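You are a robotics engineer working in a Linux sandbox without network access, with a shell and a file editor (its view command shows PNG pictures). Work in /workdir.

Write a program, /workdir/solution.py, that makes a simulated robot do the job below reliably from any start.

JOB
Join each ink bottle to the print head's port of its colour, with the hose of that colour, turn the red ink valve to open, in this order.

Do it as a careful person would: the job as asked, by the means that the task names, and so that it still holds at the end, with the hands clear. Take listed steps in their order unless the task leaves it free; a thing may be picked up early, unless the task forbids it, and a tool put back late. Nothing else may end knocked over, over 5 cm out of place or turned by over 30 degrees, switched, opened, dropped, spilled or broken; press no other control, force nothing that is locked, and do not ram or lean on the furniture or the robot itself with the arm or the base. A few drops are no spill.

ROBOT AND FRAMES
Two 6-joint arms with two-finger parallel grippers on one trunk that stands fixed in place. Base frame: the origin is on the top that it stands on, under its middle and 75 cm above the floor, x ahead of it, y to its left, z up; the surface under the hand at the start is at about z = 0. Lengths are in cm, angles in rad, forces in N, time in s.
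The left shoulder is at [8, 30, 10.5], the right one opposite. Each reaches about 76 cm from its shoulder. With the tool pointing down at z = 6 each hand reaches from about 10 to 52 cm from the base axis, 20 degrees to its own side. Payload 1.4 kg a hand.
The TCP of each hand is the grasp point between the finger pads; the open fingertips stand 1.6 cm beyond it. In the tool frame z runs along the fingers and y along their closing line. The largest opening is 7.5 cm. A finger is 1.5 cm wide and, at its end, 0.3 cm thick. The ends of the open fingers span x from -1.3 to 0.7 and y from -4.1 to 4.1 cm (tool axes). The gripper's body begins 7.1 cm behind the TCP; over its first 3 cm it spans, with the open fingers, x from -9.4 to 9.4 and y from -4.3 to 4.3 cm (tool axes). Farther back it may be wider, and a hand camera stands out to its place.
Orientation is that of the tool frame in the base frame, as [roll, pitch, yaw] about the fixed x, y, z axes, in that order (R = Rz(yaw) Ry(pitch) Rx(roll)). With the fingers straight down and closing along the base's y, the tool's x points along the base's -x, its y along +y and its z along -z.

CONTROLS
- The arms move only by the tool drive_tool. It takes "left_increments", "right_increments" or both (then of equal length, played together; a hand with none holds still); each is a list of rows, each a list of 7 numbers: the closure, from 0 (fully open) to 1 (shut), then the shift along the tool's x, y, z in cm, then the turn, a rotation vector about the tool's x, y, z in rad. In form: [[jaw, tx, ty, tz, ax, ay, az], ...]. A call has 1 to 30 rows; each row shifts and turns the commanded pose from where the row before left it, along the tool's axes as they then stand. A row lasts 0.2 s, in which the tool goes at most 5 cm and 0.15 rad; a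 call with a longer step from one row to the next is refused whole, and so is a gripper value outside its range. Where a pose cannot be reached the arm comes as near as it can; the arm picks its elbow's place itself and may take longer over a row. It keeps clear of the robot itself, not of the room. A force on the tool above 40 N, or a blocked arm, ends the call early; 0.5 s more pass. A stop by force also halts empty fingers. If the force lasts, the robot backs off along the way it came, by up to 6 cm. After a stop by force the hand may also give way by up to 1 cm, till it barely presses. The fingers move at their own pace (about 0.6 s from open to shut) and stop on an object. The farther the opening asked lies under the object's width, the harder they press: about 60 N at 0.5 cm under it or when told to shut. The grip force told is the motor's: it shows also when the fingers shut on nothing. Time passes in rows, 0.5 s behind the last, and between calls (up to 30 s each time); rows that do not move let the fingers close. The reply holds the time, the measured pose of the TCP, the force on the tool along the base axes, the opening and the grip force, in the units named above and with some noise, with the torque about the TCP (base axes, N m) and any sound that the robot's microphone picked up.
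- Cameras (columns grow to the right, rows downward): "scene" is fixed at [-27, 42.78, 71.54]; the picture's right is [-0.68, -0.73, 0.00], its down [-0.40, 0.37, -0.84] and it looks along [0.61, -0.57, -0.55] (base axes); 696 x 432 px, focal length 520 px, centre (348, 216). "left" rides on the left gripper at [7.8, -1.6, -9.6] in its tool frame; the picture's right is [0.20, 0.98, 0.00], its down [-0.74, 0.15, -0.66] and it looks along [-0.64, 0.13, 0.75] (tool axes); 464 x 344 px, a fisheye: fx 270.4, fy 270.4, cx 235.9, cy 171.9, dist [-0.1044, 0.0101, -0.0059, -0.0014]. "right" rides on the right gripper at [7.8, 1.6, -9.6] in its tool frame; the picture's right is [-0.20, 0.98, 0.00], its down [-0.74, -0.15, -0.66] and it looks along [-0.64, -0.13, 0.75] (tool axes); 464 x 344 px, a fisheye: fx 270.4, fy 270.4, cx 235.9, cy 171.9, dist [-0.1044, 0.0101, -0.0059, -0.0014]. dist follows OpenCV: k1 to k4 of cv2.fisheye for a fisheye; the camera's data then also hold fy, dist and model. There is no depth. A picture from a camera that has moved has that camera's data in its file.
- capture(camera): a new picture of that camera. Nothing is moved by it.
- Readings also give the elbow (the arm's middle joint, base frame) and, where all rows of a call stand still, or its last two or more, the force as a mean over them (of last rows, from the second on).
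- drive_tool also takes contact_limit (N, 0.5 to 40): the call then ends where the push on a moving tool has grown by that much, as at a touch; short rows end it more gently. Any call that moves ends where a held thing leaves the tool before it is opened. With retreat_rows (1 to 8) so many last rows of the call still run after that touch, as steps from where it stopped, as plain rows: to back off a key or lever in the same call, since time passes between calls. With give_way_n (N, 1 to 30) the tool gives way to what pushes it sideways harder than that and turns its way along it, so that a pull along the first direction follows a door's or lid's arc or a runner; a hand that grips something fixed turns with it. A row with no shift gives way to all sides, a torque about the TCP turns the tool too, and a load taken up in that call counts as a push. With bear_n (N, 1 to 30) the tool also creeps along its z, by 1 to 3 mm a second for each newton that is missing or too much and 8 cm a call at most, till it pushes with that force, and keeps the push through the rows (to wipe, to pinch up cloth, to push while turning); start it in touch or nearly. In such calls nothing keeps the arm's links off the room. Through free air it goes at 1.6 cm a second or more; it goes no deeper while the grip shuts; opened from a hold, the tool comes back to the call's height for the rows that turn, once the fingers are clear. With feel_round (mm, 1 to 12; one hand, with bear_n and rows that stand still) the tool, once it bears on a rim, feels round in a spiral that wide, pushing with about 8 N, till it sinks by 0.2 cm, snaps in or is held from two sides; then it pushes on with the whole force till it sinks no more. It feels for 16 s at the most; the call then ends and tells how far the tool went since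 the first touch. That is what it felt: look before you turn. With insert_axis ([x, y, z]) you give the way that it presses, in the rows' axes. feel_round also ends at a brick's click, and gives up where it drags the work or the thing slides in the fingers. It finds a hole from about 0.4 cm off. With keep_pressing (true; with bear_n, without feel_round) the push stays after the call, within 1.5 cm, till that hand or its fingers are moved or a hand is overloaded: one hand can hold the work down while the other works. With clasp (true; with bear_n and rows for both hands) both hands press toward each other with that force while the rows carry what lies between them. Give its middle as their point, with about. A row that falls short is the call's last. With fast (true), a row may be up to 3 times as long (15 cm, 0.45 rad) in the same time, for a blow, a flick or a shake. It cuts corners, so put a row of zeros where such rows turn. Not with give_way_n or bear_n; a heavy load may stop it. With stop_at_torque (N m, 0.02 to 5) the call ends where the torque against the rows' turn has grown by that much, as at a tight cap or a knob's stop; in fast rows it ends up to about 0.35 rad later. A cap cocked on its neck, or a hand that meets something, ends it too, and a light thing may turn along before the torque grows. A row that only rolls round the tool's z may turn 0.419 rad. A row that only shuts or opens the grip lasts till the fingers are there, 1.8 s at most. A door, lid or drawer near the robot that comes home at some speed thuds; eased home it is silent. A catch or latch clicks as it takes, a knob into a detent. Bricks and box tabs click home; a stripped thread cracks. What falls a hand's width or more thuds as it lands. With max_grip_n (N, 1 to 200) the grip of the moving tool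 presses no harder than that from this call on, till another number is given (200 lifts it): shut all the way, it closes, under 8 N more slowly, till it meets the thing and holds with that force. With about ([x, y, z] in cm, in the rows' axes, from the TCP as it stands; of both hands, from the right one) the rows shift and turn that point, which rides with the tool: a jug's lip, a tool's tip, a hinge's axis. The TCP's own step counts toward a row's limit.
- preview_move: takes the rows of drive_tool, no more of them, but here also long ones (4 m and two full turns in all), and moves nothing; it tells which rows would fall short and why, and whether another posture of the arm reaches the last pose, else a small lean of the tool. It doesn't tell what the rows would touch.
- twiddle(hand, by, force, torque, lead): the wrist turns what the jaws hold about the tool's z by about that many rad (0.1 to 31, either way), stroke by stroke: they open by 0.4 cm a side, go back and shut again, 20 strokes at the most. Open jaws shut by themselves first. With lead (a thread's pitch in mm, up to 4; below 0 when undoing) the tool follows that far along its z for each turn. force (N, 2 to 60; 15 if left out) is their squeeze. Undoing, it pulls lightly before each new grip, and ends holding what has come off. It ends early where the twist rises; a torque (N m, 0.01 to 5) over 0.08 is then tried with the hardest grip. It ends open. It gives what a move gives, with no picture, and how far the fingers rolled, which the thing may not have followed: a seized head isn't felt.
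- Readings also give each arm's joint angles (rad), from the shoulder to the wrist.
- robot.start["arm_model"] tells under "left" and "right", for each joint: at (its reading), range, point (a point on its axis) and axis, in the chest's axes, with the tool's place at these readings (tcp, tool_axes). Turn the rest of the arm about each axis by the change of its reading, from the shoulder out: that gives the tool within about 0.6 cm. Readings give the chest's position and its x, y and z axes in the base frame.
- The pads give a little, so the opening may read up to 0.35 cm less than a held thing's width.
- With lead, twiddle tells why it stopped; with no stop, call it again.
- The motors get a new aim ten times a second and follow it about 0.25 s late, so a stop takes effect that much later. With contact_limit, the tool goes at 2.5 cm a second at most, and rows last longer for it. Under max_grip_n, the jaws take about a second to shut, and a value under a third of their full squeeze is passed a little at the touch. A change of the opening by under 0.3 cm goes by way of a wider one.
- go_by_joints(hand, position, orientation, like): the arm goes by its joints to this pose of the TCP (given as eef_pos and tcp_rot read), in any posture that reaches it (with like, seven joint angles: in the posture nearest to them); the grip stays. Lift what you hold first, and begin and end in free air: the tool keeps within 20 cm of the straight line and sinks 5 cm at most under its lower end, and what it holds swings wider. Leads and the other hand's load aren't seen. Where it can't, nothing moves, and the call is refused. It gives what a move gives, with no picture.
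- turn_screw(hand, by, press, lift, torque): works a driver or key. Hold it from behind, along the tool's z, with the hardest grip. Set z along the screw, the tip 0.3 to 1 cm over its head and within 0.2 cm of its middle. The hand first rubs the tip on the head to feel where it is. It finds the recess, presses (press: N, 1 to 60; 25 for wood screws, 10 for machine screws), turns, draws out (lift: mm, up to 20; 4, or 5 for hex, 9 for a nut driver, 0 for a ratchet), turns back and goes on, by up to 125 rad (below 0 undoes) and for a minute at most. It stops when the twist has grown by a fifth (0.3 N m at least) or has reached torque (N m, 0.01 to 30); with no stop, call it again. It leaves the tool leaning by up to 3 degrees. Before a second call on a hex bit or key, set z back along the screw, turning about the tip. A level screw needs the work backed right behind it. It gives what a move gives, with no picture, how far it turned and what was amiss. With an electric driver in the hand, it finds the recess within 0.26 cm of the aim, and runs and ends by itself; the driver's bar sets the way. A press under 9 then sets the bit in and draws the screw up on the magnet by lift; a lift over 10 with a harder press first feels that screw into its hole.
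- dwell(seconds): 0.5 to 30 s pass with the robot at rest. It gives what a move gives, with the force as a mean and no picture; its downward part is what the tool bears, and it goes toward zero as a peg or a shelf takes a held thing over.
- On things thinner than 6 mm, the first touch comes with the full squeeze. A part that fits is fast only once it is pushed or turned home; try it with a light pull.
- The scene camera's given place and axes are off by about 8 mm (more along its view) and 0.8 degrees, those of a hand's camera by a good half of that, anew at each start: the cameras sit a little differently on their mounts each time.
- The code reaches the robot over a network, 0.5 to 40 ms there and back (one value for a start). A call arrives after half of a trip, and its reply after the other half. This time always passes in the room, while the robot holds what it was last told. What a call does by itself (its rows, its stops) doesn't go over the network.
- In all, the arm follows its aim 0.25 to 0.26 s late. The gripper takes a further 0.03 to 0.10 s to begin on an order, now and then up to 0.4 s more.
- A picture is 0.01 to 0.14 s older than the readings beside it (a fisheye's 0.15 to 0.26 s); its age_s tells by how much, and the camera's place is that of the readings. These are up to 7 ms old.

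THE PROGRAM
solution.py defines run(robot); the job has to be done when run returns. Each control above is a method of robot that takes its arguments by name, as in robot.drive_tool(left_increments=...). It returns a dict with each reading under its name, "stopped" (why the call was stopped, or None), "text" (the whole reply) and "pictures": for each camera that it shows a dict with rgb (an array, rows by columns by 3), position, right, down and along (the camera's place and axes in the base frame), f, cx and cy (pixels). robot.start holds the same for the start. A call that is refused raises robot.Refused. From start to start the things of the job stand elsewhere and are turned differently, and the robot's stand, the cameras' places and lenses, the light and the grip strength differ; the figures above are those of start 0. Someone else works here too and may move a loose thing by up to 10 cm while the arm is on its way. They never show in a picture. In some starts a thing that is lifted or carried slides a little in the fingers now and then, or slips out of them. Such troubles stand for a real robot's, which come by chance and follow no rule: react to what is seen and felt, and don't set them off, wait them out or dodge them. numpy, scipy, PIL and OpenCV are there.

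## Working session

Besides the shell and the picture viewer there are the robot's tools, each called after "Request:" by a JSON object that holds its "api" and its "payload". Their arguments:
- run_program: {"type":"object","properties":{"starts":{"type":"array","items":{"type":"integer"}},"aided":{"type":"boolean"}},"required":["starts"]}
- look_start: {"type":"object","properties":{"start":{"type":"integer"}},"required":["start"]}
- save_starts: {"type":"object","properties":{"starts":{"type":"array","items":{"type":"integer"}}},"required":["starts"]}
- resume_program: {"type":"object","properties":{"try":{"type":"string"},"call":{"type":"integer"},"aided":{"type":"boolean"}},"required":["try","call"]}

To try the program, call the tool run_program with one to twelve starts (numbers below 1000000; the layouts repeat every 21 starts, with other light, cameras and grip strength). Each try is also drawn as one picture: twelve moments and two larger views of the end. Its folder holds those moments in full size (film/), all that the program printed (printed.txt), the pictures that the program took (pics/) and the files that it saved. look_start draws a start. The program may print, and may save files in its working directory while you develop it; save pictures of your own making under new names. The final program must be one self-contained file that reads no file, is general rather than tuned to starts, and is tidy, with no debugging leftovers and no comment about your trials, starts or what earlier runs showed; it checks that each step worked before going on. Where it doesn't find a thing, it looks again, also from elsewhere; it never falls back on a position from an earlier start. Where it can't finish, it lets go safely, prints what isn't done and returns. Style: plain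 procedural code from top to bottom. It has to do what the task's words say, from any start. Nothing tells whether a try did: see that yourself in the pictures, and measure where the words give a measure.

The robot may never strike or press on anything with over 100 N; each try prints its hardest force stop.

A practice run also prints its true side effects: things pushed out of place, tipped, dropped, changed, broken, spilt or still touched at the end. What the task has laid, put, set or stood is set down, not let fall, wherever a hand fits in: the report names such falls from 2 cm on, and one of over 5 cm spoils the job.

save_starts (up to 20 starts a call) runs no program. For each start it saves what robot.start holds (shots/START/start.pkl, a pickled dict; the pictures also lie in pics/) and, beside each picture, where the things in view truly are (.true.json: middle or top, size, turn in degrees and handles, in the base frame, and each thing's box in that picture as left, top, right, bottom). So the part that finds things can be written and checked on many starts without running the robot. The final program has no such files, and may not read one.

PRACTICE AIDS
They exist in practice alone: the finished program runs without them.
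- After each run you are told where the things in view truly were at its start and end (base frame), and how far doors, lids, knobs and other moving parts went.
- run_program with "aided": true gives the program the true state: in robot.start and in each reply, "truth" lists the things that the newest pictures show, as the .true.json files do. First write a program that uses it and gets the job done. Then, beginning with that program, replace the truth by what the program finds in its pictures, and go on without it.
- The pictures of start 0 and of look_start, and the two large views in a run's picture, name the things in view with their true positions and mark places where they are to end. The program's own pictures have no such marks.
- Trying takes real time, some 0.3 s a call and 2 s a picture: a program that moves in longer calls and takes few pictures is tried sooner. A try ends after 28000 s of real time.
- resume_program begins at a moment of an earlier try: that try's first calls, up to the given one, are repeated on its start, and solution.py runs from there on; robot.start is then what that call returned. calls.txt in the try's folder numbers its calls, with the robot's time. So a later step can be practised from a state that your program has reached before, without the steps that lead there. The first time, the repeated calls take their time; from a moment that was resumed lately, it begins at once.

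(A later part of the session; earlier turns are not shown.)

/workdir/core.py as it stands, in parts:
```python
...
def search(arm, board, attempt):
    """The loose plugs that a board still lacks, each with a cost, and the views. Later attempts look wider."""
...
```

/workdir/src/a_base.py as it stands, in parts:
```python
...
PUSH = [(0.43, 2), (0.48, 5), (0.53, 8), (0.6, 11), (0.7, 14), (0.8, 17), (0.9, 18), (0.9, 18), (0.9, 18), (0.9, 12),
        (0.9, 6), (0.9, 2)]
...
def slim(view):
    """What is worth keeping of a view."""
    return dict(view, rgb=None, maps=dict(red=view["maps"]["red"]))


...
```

Request:
{"api": "run_program", "payload": {"starts": [0,1,5,7,8,11,12,13], "aided": true}}

```text
start 0: the program ran to its end; ended at 915 s after 573 calls; force stops 0; side effects: none; picture: runs/023_start0/film.png
truly, at the start (base frame, cm): yellow ink hose middle [22.1, -16.4, 0.3]; yellow hose plug middle [25.5, 11.1, 0.6], turned 173.0 degrees; yellow hose plug middle [19.0, -43.9, 0.6], turned -6.0 degrees; grey ink hose middle [15.9, -20.2, 0.3]; grey hose plug middle [18.9, 7.3, 0.6], turned 173.0 degrees; grey hose plug middle [13.0, -47.8, 0.6], turned -5.0 degrees; blue ink hose middle [34.1, -28.9, 0.4]; blue hose plug middle [28.3, -1.9, 0.6], turned 4.0 degrees; blue hose plug middle [40.1, -55.9, 0.6], turned -173.0 degrees; black ink hose middle [32.4, -28.9, 0.3]; black hose plug middle [34.9, -1.7, 0.6], turned 2.0 degrees; black hose plug middle [32.9, -56.0, 0.6], turned -167.0 degrees; pink ink hose middle [42.8, -29.4, 0.3]; pink hose plug middle [39.9, -1.9, 0.6], turned -174.0 degrees; pink hose plug middle [46.0, -56.9, 0.6], turned 9.0 degrees; red ink valve middle [42.7, 10.5, 4.6], turned to 0.0 degrees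 (shut 0.0, open 90.0)
truly, at the end (base frame, cm): yellow ink hose middle [30.9, -28.4, 1.7]; yellow hose plug middle [43.7, -13.3, 4.0], turned -88.0 degrees; yellow hose plug middle [43.7, -42.3, 4.0], turned 91.0 degrees; grey ink hose middle [29.7, -27.5, 1.8]; grey hose plug middle [43.7, -18.1, 4.0], turned -10.0 degrees; grey hose plug middle [43.7, -34.7, 4.0], turned 93.0 degrees; blue ink hose middle [34.9, -24.8, 1.5]; blue hose plug middle [43.7, -3.7, 4.0], turned -88.0 degrees; blue hose plug middle [43.7, -46.1, 4.0], turned -91.0 degrees; black ink hose middle [33.7, -19.1, 1.7]; black hose plug middle [43.7, 1.1, 4.0], turned -89.0 degrees; black hose plug middle [43.7, -38.5, 4.0], turned -102.0 degrees; pink ink hose middle [33.7, -17.0, 1.3]; pink hose plug middle [43.5, 5.6, 0.6], turned -34.0 degrees; pink hose plug middle [43.7, -30.9, 4.0], turned 91.0 degrees; red ink valve middle [42.7, 10.5, 4.6], turned to 0.0 degrees (shut 0.0, open 90.0)
truly, parts that move: red ink valve turns from 0 (shut) to 90 (open) degrees: 0 at the start, 0 to 0 on the way, 0 at the end
Trying again: a plug was not where it had been seen
Trying again: no plug was found within reach
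Trying again: no plug was found within reach
Trying again: no plug was found within reach
Trying again: no plug was found within reach
Trying again: no plug was found within reach
Trying again: no plug was found within reach
Trying again: no plug was found within reach
Trying again: no plug was found within reach
Trying again: no plug was found within reach
Trying again: no plug was found within reach
Stopped: the pink hose is not joined to the rack
Not done: joining the hoses and opening the valve

start 1: the program ran to its end; ended at 718 s after 406 calls; force stops 0; side effects: none; picture: runs/023_start1/film.png
truly, at the start (base frame, cm): yellow ink hose middle [16.8, -21.8, 0.3]; yellow hose plug middle [16.1, 5.9, 0.6], turned -179.0 degrees; yellow hose plug middle [17.8, -49.4, 0.6], turned 2.0 degrees; grey ink hose middle [25.8, -30.4, 0.3]; grey hose plug middle [24.4, -2.7, 0.6], turned -178.0 degrees; grey hose plug middle [27.3, -58.0, 0.6], turned 4.0 degrees; blue ink hose middle [20.8, -15.3, 0.3]; blue hose plug middle [20.7, 12.3, 0.6], turned 180.0 degrees; blue hose plug middle [21.0, -43.0, 0.6], turned 1.0 degrees; black ink hose middle [31.1, -18.1, 0.3]; black hose plug middle [31.3, 9.5, 0.6], turned 1.0 degrees; black hose plug middle [30.4, -45.7, 0.6], turned -180.0 degrees; pink ink hose middle [31.6, -19.1, 0.4]; pink hose plug middle [27.2, 8.2, 0.6], turned 11.0 degrees; pink hose plug middle [35.3, -46.5, 0.6], turned -172.0 degrees; red ink valve middle [42.7, 10.5, 4.6], turned to 0.0 degrees (shut 0.0, open 90.0)
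truly, at the end (base frame, cm): yellow ink hose middle [30.9, -27.6, 1.8]; yellow hose plug middle [43.7, -13.3, 4.0], turned 87.0 degrees; yellow hose plug middle [43.7, -42.3, 4.0], turned 92.0 degrees; grey ink hose middle [29.8, -26.3, 1.6]; grey hose plug middle [43.7, -18.1, 4.0], turned -83.0 degrees; grey hose plug middle [43.7, -34.7, 4.0], turned 94.0 degrees; blue ink hose middle [34.7, -25.1, 2.7]; blue hose plug middle [43.7, -3.7, 4.0], turned 79.0 degrees; blue hose plug middle [43.7, -46.1, 4.0], turned 93.0 degrees; black ink hose middle [33.6, -18.9, 1.7]; black hose plug middle [43.7, 1.1, 4.0], turned -92.0 degrees; black hose plug middle [43.7, -38.5, 4.0], turned -93.0 degrees; pink ink hose middle [30.3, -21.6, 1.8]; pink hose plug middle [43.7, -8.5, 4.0], turned -89.0 degrees; pink hose plug middle [43.7, -30.9, 4.0], turned -95.0 degrees; red ink valve middle [43.0, 10.8, 4.6], turned to 90.0 degrees (shut 0.0, open 90.0)
truly, parts that move: red ink valve turns from 0 (shut) to 90 (open) degrees: 0 at the start, 0 to 90 on the way, 90 at the end
Trying again: no plug was found within reach
All five hoses are joined and the valve is open.

start 5: the program ran to its end; ended at 721 s after 408 calls; force stops 0; side effects: none; picture: runs/023_start5/film.png
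truly, at the start (base frame, cm): yellow ink hose middle [23.0, -29.9, 0.3]; yellow hose plug middle [20.5, -2.3, 0.6], turned -175.0 degrees; yellow hose plug middle [25.8, -57.4, 0.6], turned 6.0 degrees; grey ink hose middle [16.0, -12.6, 0.3]; grey hose plug middle [15.1, 15.1, 0.6], turned -178.0 degrees; grey hose plug middle [17.2, -40.2, 0.6], turned 3.0 degrees; blue ink hose middle [23.2, -15.9, 0.3]; blue hose plug middle [20.8, 11.7, 0.6], turned -175.0 degrees; blue hose plug middle [25.8, -43.4, 0.6], turned 6.0 degrees; black ink hose middle [37.7, -29.4, 0.3]; black hose plug middle [40.3, -2.0, 0.6], turned -7.0 degrees; black hose plug middle [31.9, -56.3, 0.6], turned 165.0 degrees; pink ink hose middle [34.5, -18.8, 0.4]; pink hose plug middle [29.8, 8.3, 0.6], turned 4.0 degrees; pink hose plug middle [43.0, -45.0, 0.7], turned -157.0 degrees; red ink valve middle [42.7, 10.5, 4.6], turned to 0.0 degrees (shut 0.0, open 90.0)
truly, at the end (base frame, cm): yellow ink hose middle [31.0, -28.2, 1.7]; yellow hose plug middle [43.6, -13.4, 4.1], turned -134.0 degrees; yellow hose plug middle [43.7, -42.3, 4.0], turned 93.0 degrees; grey ink hose middle [29.7, -26.8, 2.0]; grey hose plug middle [43.7, -18.1, 4.0], turned -90.0 degrees; grey hose plug middle [43.7, -34.7, 4.0], turned -124.0 degrees; blue ink hose middle [34.5, -25.1, 2.7]; blue hose plug middle [43.7, -3.7, 4.0], turned -95.0 degrees; blue hose plug middle [43.7, -46.1, 4.0], turned 91.0 degrees; black ink hose middle [33.7, -18.9, 1.7]; black hose plug middle [43.7, 1.1, 4.0], turned -91.0 degrees; black hose plug middle [43.7, -38.5, 4.0], turned -89.0 degrees; pink ink hose middle [30.2, -19.7, 1.5]; pink hose plug middle [43.7, -8.5, 4.0], turned -90.0 degrees; pink hose plug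 middle [43.7, -30.9, 4.0], turned -91.0 degrees; red ink valve middle [43.0, 10.8, 4.6], turned to 90.0 degrees (shut 0.0, open 90.0)
truly, parts that move: red ink valve turns from 0 (shut) to 90 (open) degrees: 0 at the start, 0 to 90 on the way, 90 at the end
All five hoses are joined and the valve is open.

start 7: the program ran to its end; ended at 1342 s after 750 calls; force stops 0; side effects: none; picture: runs/023_start7/film.png
truly, at the start (base frame, cm): yellow ink hose middle [20.7, -9.9, 0.5]; yellow hose plug middle [15.2, 17.0, 0.6], turned 5.0 degrees; yellow hose plug middle [20.6, -36.7, 0.7], turned 175.0 degrees; grey ink hose middle [22.8, -26.6, 0.3]; grey hose plug middle [23.6, 1.1, 0.6], turned 179.0 degrees; grey hose plug middle [22.1, -54.3, 0.6], turned -1.0 degrees; blue ink hose middle [17.3, -16.2, 0.3]; blue hose plug middle [22.6, 10.3, 0.6], turned -178.0 degrees; blue hose plug middle [12.2, -42.9, 0.6], turned 0.0 degrees; black ink hose middle [29.1, -26.7, 0.3]; black hose plug middle [30.1, 1.0, 0.6], turned 178.0 degrees; black hose plug middle [28.4, -54.3, 0.6], turned -1.0 degrees; pink ink hose middle [34.5, -13.8, 0.3]; pink hose plug middle [32.9, 13.9, 0.6], turned -177.0 degrees; pink hose plug middle [36.2, -41.4, 0.6], turned 4.0 degrees; red ink valve middle [42.7, 10.5, 4.6], turned to 0.0 degrees (shut 0.0, open 90.0)
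truly, at the end (base frame, cm): yellow ink hose middle [30.8, -28.0, 2.1]; yellow hose plug middle [43.7, -13.3, 4.0], turned -89.0 degrees; yellow hose plug middle [43.7, -42.3, 4.0], turned -93.0 degrees; grey ink hose middle [29.7, -27.0, 1.7]; grey hose plug middle [43.6, -18.1, 3.9], turned -70.0 degrees; grey hose plug middle [43.7, -34.7, 4.0], turned 93.0 degrees; blue ink hose middle [34.6, -25.0, 2.9]; blue hose plug middle [43.7, -3.7, 4.0], turned -89.0 degrees; blue hose plug middle [43.6, -46.1, 4.0], turned -1.0 degrees; black ink hose middle [33.6, -19.3, 2.1]; black hose plug middle [43.7, 1.1, 4.0], turned -92.0 degrees; black hose plug middle [43.7, -38.5, 4.0], turned 100.0 degrees; pink ink hose middle [30.3, -19.8, 1.4]; pink hose plug middle [43.7, -8.5, 4.0], turned -83.0 degrees; pink hose plug middle [43.7, -30.9, 4.0], turned 95.0 degrees; red ink valve middle [43.0, 10.8, 4.6], turned to 89.9 degrees (shut 0.0, open 90.0)
truly, parts that move: red ink valve turns from 0 (shut) to 90 (open) degrees: 0 at the start, 0 to 89.9 on the way, 89.9 at the end
All five hoses are joined and the valve is open.

start 8: the program ran to its end; ended at 749 s after 438 calls; force stops 0; side effects: none; picture: runs/023_start8/film.png
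truly, at the start (base frame, cm): yellow ink hose middle [12.6, -15.4, 0.3]; yellow hose plug middle [12.0, 12.3, 0.6], turned -179.0 degrees; yellow hose plug middle [13.3, -43.1, 0.6], turned 2.0 degrees; grey ink hose middle [31.4, -11.7, 0.4]; grey hose plug middle [29.3, 15.8, 0.6], turned -177.0 degrees; grey hose plug middle [38.5, -37.7, 0.7], turned 21.0 degrees; blue ink hose middle [22.9, -17.8, 0.3]; blue hose plug middle [19.9, 9.7, 0.6], turned -174.0 degrees; blue hose plug middle [26.0, -45.3, 0.6], turned 7.0 degrees; black ink hose middle [33.9, -29.6, 0.3]; black hose plug middle [37.0, -2.1, 0.6], turned -6.0 degrees; black hose plug middle [30.7, -57.1, 0.6], turned 174.0 degrees; pink ink hose middle [42.9, -27.0, 0.3]; pink hose plug middle [40.9, 0.6, 0.6], turned -176.0 degrees; pink hose plug middle [45.1, -54.6, 0.6], turned 5.0 degrees; red ink valve middle [42.7, 10.5, 4.6], turned to 0.0 degrees (shut 0.0, open 90.0)
truly, at the end (base frame, cm): yellow ink hose middle [30.8, -28.4, 2.1]; yellow hose plug middle [43.7, -13.3, 4.0], turned -91.0 degrees; yellow hose plug middle [43.7, -42.3, 4.0], turned -93.0 degrees; grey ink hose middle [30.2, -24.2, 1.7]; grey hose plug middle [43.7, -18.1, 4.0], turned -93.0 degrees; grey hose plug middle [43.7, -34.7, 4.0], turned 93.0 degrees; blue ink hose middle [34.8, -25.1, 1.9]; blue hose plug middle [43.7, -3.7, 4.0], turned -96.0 degrees; blue hose plug middle [43.7, -46.1, 4.0], turned 92.0 degrees; black ink hose middle [33.9, -18.9, 1.6]; black hose plug middle [43.7, 1.1, 4.0], turned -91.0 degrees; black hose plug middle [43.7, -38.5, 4.0], turned -92.0 degrees; pink ink hose middle [30.2, -21.0, 1.8]; pink hose plug middle [43.7, -8.5, 4.0], turned -91.0 degrees; pink hose plug middle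 [43.7, -30.9, 4.0], turned -94.0 degrees; red ink valve middle [43.0, 10.8, 4.6], turned to 90.0 degrees (shut 0.0, open 90.0)
truly, parts that move: red ink valve turns from 0 (shut) to 90 (open) degrees: 0 at the start, 0 to 90 on the way, 90 at the end
All five hoses are joined and the valve is open.

start 11: the program ran to its end; ended at 793 s after 452 calls; force stops 0; side effects: none; picture: runs/023_start11/film.png
truly, at the start (base frame, cm): yellow ink hose middle [26.3, -12.6, 0.3]; yellow hose plug middle [24.0, 15.0, 0.6], turned -176.0 degrees; yellow hose plug middle [28.8, -40.1, 0.6], turned 6.0 degrees; grey ink hose middle [21.1, -15.8, 0.3]; grey hose plug middle [20.3, 11.8, 0.6], turned -179.0 degrees; grey hose plug middle [22.1, -43.5, 0.6], turned 3.0 degrees; blue ink hose middle [15.6, -9.5, 0.3]; blue hose plug middle [15.5, 18.2, 0.6], turned 180.0 degrees; blue hose plug middle [15.9, -37.1, 0.6], turned 1.0 degrees; black ink hose middle [39.8, -29.5, 0.3]; black hose plug middle [42.1, -2.1, 0.6], turned 162.0 degrees; black hose plug middle [41.4, -57.0, 0.6], turned 5.0 degrees; pink ink hose middle [36.6, -21.5, 0.3]; pink hose plug middle [36.5, 6.2, 0.6], turned 175.0 degrees; pink hose plug middle [37.1, -49.2, 0.6], turned 1.0 degrees; red ink valve middle [42.7, 10.5, 4.6], turned to 0.0 degrees (shut 0.0, open 90.0)
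truly, at the end (base frame, cm): yellow ink hose middle [30.9, -28.2, 1.7]; yellow hose plug middle [43.7, -13.4, 4.0], turned -81.0 degrees; yellow hose plug middle [43.7, -42.3, 4.0], turned 91.0 degrees; grey ink hose middle [29.7, -26.4, 1.8]; grey hose plug middle [43.6, -18.1, 4.0], turned -94.0 degrees; grey hose plug middle [43.7, -34.7, 4.0], turned 88.0 degrees; blue ink hose middle [34.5, -25.1, 2.9]; blue hose plug middle [43.6, -3.7, 3.9], turned -60.0 degrees; blue hose plug middle [43.7, -46.1, 4.0], turned 88.0 degrees; black ink hose middle [33.7, -18.9, 1.7]; black hose plug middle [43.7, 1.1, 4.0], turned 97.0 degrees; black hose plug middle [43.7, -38.5, 4.0], turned 88.0 degrees; pink ink hose middle [30.3, -19.8, 1.6]; pink hose plug middle [43.7, -8.5, 4.0], turned -85.0 degrees; pink hose plug middle [43.7, -30.9, 4.0], turned 92.0 degrees; red ink valve middle [43.0, 10.8, 4.6], turned to 90.0 degrees (shut 0.0, open 90.0)
truly, parts that move: red ink valve turns from 0 (shut) to 90 (open) degrees: 0 at the start, 0 to 90 on the way, 90 at the end
All five hoses are joined and the valve is open.

start 12: the program ran to its end; ended at 837 s after 693 calls; force stops 0; side effects: none; picture: runs/023_start12/film.png
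truly, at the start (base frame, cm): yellow ink hose middle [16.0, -12.8, 0.3]; yellow hose plug middle [20.6, 14.5, 0.6], turned 170.0 degrees; grey ink hose middle [24.5, -12.9, 0.3]; grey hose plug middle [26.4, 14.7, 0.6], turned 176.0 degrees; grey hose plug middle [22.8, -40.6, 0.6], turned -3.0 degrees; blue ink hose middle [27.3, -27.1, 0.3]; blue hose plug middle [28.4, 0.5, 0.6], turned 177.0 degrees; blue hose plug middle [26.5, -54.8, 0.6], turned -1.0 degrees; black ink hose middle [32.8, -15.7, 0.4]; black hose plug middle [37.5, 10.8, 0.6], turned -177.0 degrees; black hose plug middle [32.5, -41.8, 0.6], turned 23.0 degrees; pink ink hose middle [34.8, -14.6, 0.3]; pink hose plug middle [32.6, 13.0, 0.6], turned 179.0 degrees; pink hose plug middle [37.4, -42.1, 0.6], turned 4.0 degrees; red ink valve middle [42.7, 10.5, 4.6], turned to 0.0 degrees (shut 0.0, open 90.0); long divider middle [32.0, 30.9, 2.8], turned 0.0 degrees
truly, at the end (base frame, cm): yellow ink hose middle [30.9, -27.8, 1.8]; yellow hose plug middle [43.7, -13.3, 4.0], turned 88.0 degrees; yellow hose plug middle [43.7, -42.3, 4.0], turned -91.0 degrees; grey ink hose middle [29.7, -26.7, 1.7]; grey hose plug middle [43.7, -18.1, 4.0], turned 84.0 degrees; grey hose plug middle [43.7, -34.7, 4.0], turned 92.0 degrees; blue ink hose middle [34.5, -24.8, 1.8]; blue hose plug middle [43.7, -3.7, 4.0], turned -91.0 degrees; blue hose plug middle [43.7, -46.1, 4.0], turned 90.0 degrees; black ink hose middle [34.4, -19.5, 1.7]; black hose plug middle [43.7, 1.1, 4.0], turned -88.0 degrees; black hose plug middle [43.7, -38.5, 4.0], turned -92.0 degrees; pink ink hose middle [32.7, -22.2, 1.6]; pink hose plug middle [43.7, -8.5, 4.0], turned -88.0 degrees; pink hose plug middle [43.7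, -30.9, 4.0], turned 93.0 degrees; red ink valve middle [43.0, 10.8, 4.6], turned to 90.0 degrees (shut 0.0, open 90.0)
truly, parts that move: red ink valve turns from 0 (shut) to 90 (open) degrees: 0 at the start, 0 to 90 on the way, 90 at the end
Trying again: no plug was found within reach
Trying again: no plug was found within reach
Trying again: no plug was found within reach
Trying again: no plug was found within reach
Trying again: no plug was found within reach
Trying again: no plug was found within reach
All five hoses are joined and the valve is open.

start 13: the program ran to its end; ended at 799 s after 464 calls; force stops 0; side effects: none; picture: runs/023_start13/film.png
truly, at the start (base frame, cm): yellow ink hose middle [19.6, -15.2, 0.3]; yellow hose plug middle [23.0, 12.2, 0.6], turned 173.0 degrees; yellow hose plug middle [16.5, -42.7, 0.6], turned -6.0 degrees; grey ink hose middle [26.2, -29.2, 0.4]; grey hose plug middle [36.7, -4.0, 0.7], turned 148.0 degrees; grey hose plug middle [21.3, -56.3, 0.6], turned -9.0 degrees; blue ink hose middle [33.8, -30.7, 0.4]; blue hose plug middle [38.7, -3.6, 0.6], turned -9.0 degrees; blue hose plug middle [30.2, -58.0, 0.6], turned 174.0 degrees; black ink hose middle [29.0, -14.5, 0.3]; black hose plug middle [27.8, 13.1, 0.6], turned 2.0 degrees; black hose plug middle [30.1, -42.1, 0.6], turned -179.0 degrees; pink ink hose middle [35.4, -23.1, 0.3]; pink hose plug middle [35.8, 4.6, 0.6], turned 175.0 degrees; pink hose plug middle [35.1, -50.7, 0.6], turned -6.0 degrees; red ink valve middle [42.7, 10.5, 4.6], turned to 0.0 degrees (shut 0.0, open 90.0)
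truly, at the end (base frame, cm): yellow ink hose middle [31.0, -27.2, 2.0]; yellow hose plug middle [43.7, -13.3, 4.0], turned 80.0 degrees; yellow hose plug middle [43.7, -42.3, 4.0], turned 92.0 degrees; grey ink hose middle [29.8, -27.2, 1.8]; grey hose plug middle [43.7, -18.1, 4.0], turned 89.0 degrees; grey hose plug middle [43.7, -34.7, 4.0], turned 92.0 degrees; blue ink hose middle [34.9, -25.2, 2.1]; blue hose plug middle [43.7, -3.7, 4.0], turned -86.0 degrees; blue hose plug middle [43.7, -46.1, 4.0], turned 92.0 degrees; black ink hose middle [33.5, -19.1, 1.9]; black hose plug middle [43.7, 1.1, 4.0], turned -90.0 degrees; black hose plug middle [43.7, -38.5, 4.0], turned -117.0 degrees; pink ink hose middle [31.0, -22.1, 1.4]; pink hose plug middle [43.7, -8.5, 4.0], turned -92.0 degrees; pink hose plug middle [43.7, -30.9, 4.0], turned 95.0 degrees; red ink valve middle [43.0, 10.8, 4.6], turned to 90.0 degrees (shut 0.0, open 90.0)
truly, parts that move: red ink valve turns from 0 (shut) to 90 (open) degrees: 0 at the start, 0 to 90 on the way, 90 at the end
All five hoses are joined and the valve is open.
```

```bash
cd /workdir; sort -k3 -n mem.log | tail -1
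cat > summ.py <<'E'
import sys,glob,re
for f in sorted(glob.glob('runs/%03d_start%s/dev.txt'%(int(sys.argv[1]),sys.argv[2] if len(sys.argv)>2 else '*'))):
    print(f);o='';prev='';last='';out=[]
    for l in open(f):
        if '] ' not in l: continue
        h,r=l.strip().split('] ',1);r=re.sub(r'(?<![0-9])0\.','.',re.sub(r' +',' ',r))
        if r.startswith('close look'):
            out.append(o);last=''
            w=r.split();at=re.search(r'\[(.*?)\] (\S+)',r);n=lambda x:'%d'%round(float(x if x.strip('-')!='.' else 0))
            o=h.split()[1]+' '+w[2][:3]+' (%s) '%' '.join(map(n,at[1].split()[:2]+[at[2]]))+re.search(r'crowd \S+',r)[0][6:]+('' if w[-1]=='0' else ' s'+w[-1])+('' if w[-4]=='2.5' else ' o'+w[-4])+(' UNFIT' if 'False' in r else '')
        elif r.startswith('shut'): o+=' '+r[5:]
        elif r.startswith('held'): o+=' L'+r.split()[2]
        elif 'truth-mine' in r and prev=='run-up': o+=' T'+re.search(r'\[.*\]',r)[0]+re.search(r'tilt (\d+)',r)[1]
        elif r.startswith('pushed') and prev!='pushed': o+=' SNAP' if 'SNAP' in r else ' PUSH' if prev=='check' else ' MISS'
        elif r.startswith('check'):
            g=[float(x) for x in re.findall(r': ([\d.]+)',r.replace(': .0',': 0.0'))]
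            if max(g+[0])>.12: o+=' | check '+r[6:]
        elif r.startswith('put down'): o+=' | '+r.split(']')[0][:-3]
        elif r.startswith(('PRINT','reply','real')):
            t=r.replace('PRINT ','').replace('Trying again: ','').replace('All five hoses are joined and the valve is open.','DONE')[:50]
            o+='+' if t==last else ' | '+(h.split()[2]+' ' if r[:4]=='real' else '')+t;last=t
        prev=r.split()[0]
    for o in out+[o]:
        if o and (len(sys.argv)>3 or not re.fullmatch(r'[^|LU]* L[^|L]* SNAP',o)): print(' ',o)
E
python3 summ.py 23
```

```text
Mem:            3984        2041        1886          13         288        1943
runs/023_start0/dev.txt
  v47 pin (45 -57 278) .00 s20 UNFIT [.25 .09 .46] 1.13 | put down [ 27.21 -52.12
  v75 gre (12 -48 264) .00 [-.41 -.15 .1 ] 1.13 L37.7 T[ .11 .07 -.11]90 SNAP | a plug was not where it had been seen
  v90 bla (34 0 89) .00 [-.28 -.01 .11] 1.13 | put down [31.56 3.63
  v94 bla (32 4 75) .00 [-.46 .01 .05] 1.13 | put down [33.67 7.9
  v116 gre (18 7 94) .00 [-.33 .1 .14] 1.13 L38.4 T[-.03 .05 .01]91 SNAP | no plug was found within reach+++++++++ | Stopped: the pink hose is not joined to the rack | Not done: joining the hoses and opening the valve | 914s real 1342 cpu 46
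runs/023_start1/dev.txt
  v95 blu (19 -5 83) .00 [-.25 -.14 .06] 1.12 L37.6 T[-.15 -.01 -.07]90 SNAP | no plug was found within reach
  v109 pin (26 14 106) .00 [-.39 . .12] 1.12 L37.9 T[-.22 .02 .04]90 SNAP | DONE | 718s real 1113 cpu 31
runs/023_start11/dev.txt
  v77 pin (41 12 90) .00
  v78 pin (41 12 90) .01 s10 [-.59 -.28 .81] 1.1 | put down [34.63 5.22
  v82 pin (35 5 61) .00 [-.68 -.07 .09] 1.15 | put down [34.54 10.14
  v110 blu (21 -7 85) .00 [-.75 -.17 -.05] 1.15 L46.4 T[.73 .04 .27]97 SNAP | check rack {'black': .17, 'blue': .24, 'pink': .02, 'yellow': .01, 'grey': .02} PUSH | check rack {'black': .18, 'blue': .1, 'pink': .02, 'yellow': .02, 'grey': .02} | DONE | 793s real 1252 cpu 37
runs/023_start12/dev.txt
  v65 gre (23 -40 266) .00 [-.35 -.21 .01] 1.15 L36.4 T[-.04 .06 -.01]90 SNAP | no plug was found within reach++++
  v120 yel (20 15 81) .00 [-.47 .23 .04] 1.15 L36.9 T[-.23 -.02 -.15]90 SNAP | no plug was found within reach
  v144 yel (11 -48 277) .15 s30 [-.35 .22 .55] 1.12 L37.8 T[-.15 -. -.08]90 SNAP | DONE | 837s real 1356 cpu 45
runs/023_start13/dev.txt
  v53 blu (30 -58 267) .00 [-.4 .04 .11] 1.16 | put down [ 26.22 -52.35
  v81 pin (34 8 94) .00 [-.42 .11 .1 ] 1.13 | put down [31.56 11.32
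  v85 pin (31 11 84) .00 [-.44 .08 .12] 1.16 | put down [19.5 9.4
  v89 bla (27 9 84) .00 [-.54 .08 .07] 1.11 | put down [16.04 -.32
  v117 bla (14 3 118) .00 [-.43 .09 .16] 1.16 L37.2 T[ .01 .02 -. ]89 SNAP | DONE | 798s real 1449 cpu 33
runs/023_start5/dev.txt
  v95 yel (22 -1 92) .44 [ .28 -.38 .52] 2.38 | put down [28.27 1.33
  v105 blu (29 -2 81) .00 [-.33 -.16 .04] 1.13 L39.0 T[ .17 -.02 -.03]89 SNAP | DONE | 721s real 1130 cpu 37
runs/023_start7/dev.txt
  v83 bla (27 4 57) .00 [-1.04 .14 .07] 1.13 L34.7 | put down [31.66 3.27
  v88 bla (31 3 54) .00 [-1.11 -.03 .01] 1.13 L33.3 | put down [26.82 3.95
  v93 gre (22 7 83) .00 [-.92 .1 .11] 1.14 L39.9 T[-.57 .12 .29]92 MISS L40.7 T[-.38 .01 .21]93 MISS L42.8 T[-.04 .07 .18]95 SNAP
  v103 yel (16 -2 84) .00 [-.95 -.09 .03] 1.16 L37.1 T[-.32 .03 .09]90 MISS L36.9 T[-.27 .09 .01]90 MISS L36.9 T[-.21 -.01 -.03]90 SNAP
  v113 blu (18 -5 79) .00 [-.89 .02 .06] 1.14 L36.8 T[-.25 -.04 -.05]89 MISS L36.6 T[-.11 -.1 -. ]88 MISS L39.7 T[-.17 .11 .12]90 SNAP
  v123 bla (26 4 64) .00 UNFIT [-.16 -.02 -.05] 1.18 | put down [30.23 3.41
  v127 bla (30 3 57) .00 [-1.04 -.08 .08] 1.16 L36.4 T[-.2 .1 .09]90 MISS L33.7 | put down [25.32 4.03
  v134 bla (25 4 65) .00 UNFIT [-.13 -.2 -.09] 1.16 | put down [28.74 3.32
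  v138 bla (28 3 64) .00 o1.7 UNFIT [-3.89 -.13 -.09] .29 | put down [24.94 4.1
  v142 bla (25 4 69) .00 UNFIT [-.07 -.13 .12] 1.14 | put down [27.64 1.4
  v146 bla (27 1 63) .00 [-.9 -.03 .01] 1.14 L35.9 T[-.29 .01 .1 ]89 MISS L35.5 | put down [23.58 2.53
  v153 bla (23 4 61) .00 o1.7 UNFIT [-3.89 .09 -.06] .29 | put down [27.28 3.42
  v157 bla (27 3 64) .00 o1.7 UNFIT [-3.93 -.09 -.11] .3 | put down [23.48 4.07
  v161 bla (23 4 74) .00 o1.7 UNFIT [-3.94 -.31 -.09] .3 | put down [27.18 3.41
  v165 bla (27 3 66) .00 [-.87 -.27 .06] 1.16 L36.7 T[-.38 -.04 .13]90 MISS L35.2 T[-.26 . . ]88 MISS L35.0 T[-.18 .08 .08]88 MISS | put down [23.47 5.12
  v176 bla (23 5 70) .00 o1.7 UNFIT [-4. -.21 -.07] .33 | put down [26.14 2.63
  v180 bla (26 3 63) .00 [-.62 -.21 .07] 1.14 L34.7 T[-.28 .07 .11]89 SNAP | check rack {'black': .05, 'blue': .04, 'pink': .03, 'yellow': .0, 'grey': .13} | DONE | 1342s real 2433 cpu 50
runs/023_start8/dev.txt
  v53 pin (45 -55 273) .00 s20 UNFIT [ .36 -.02 .38] 1.16 | put down [ 24.6 -52.45
  v81 pin (43 3 74) .00 s10 [-.18 -.3 .41] 1.16 | put down [32.96 5.45
  v109 yel (13 -2 104) .00 [-.44 -.12 .07] 1.15 L37.4 T[.06 .01 .09]90 SNAP | DONE | 749s real 1306 cpu 32
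```

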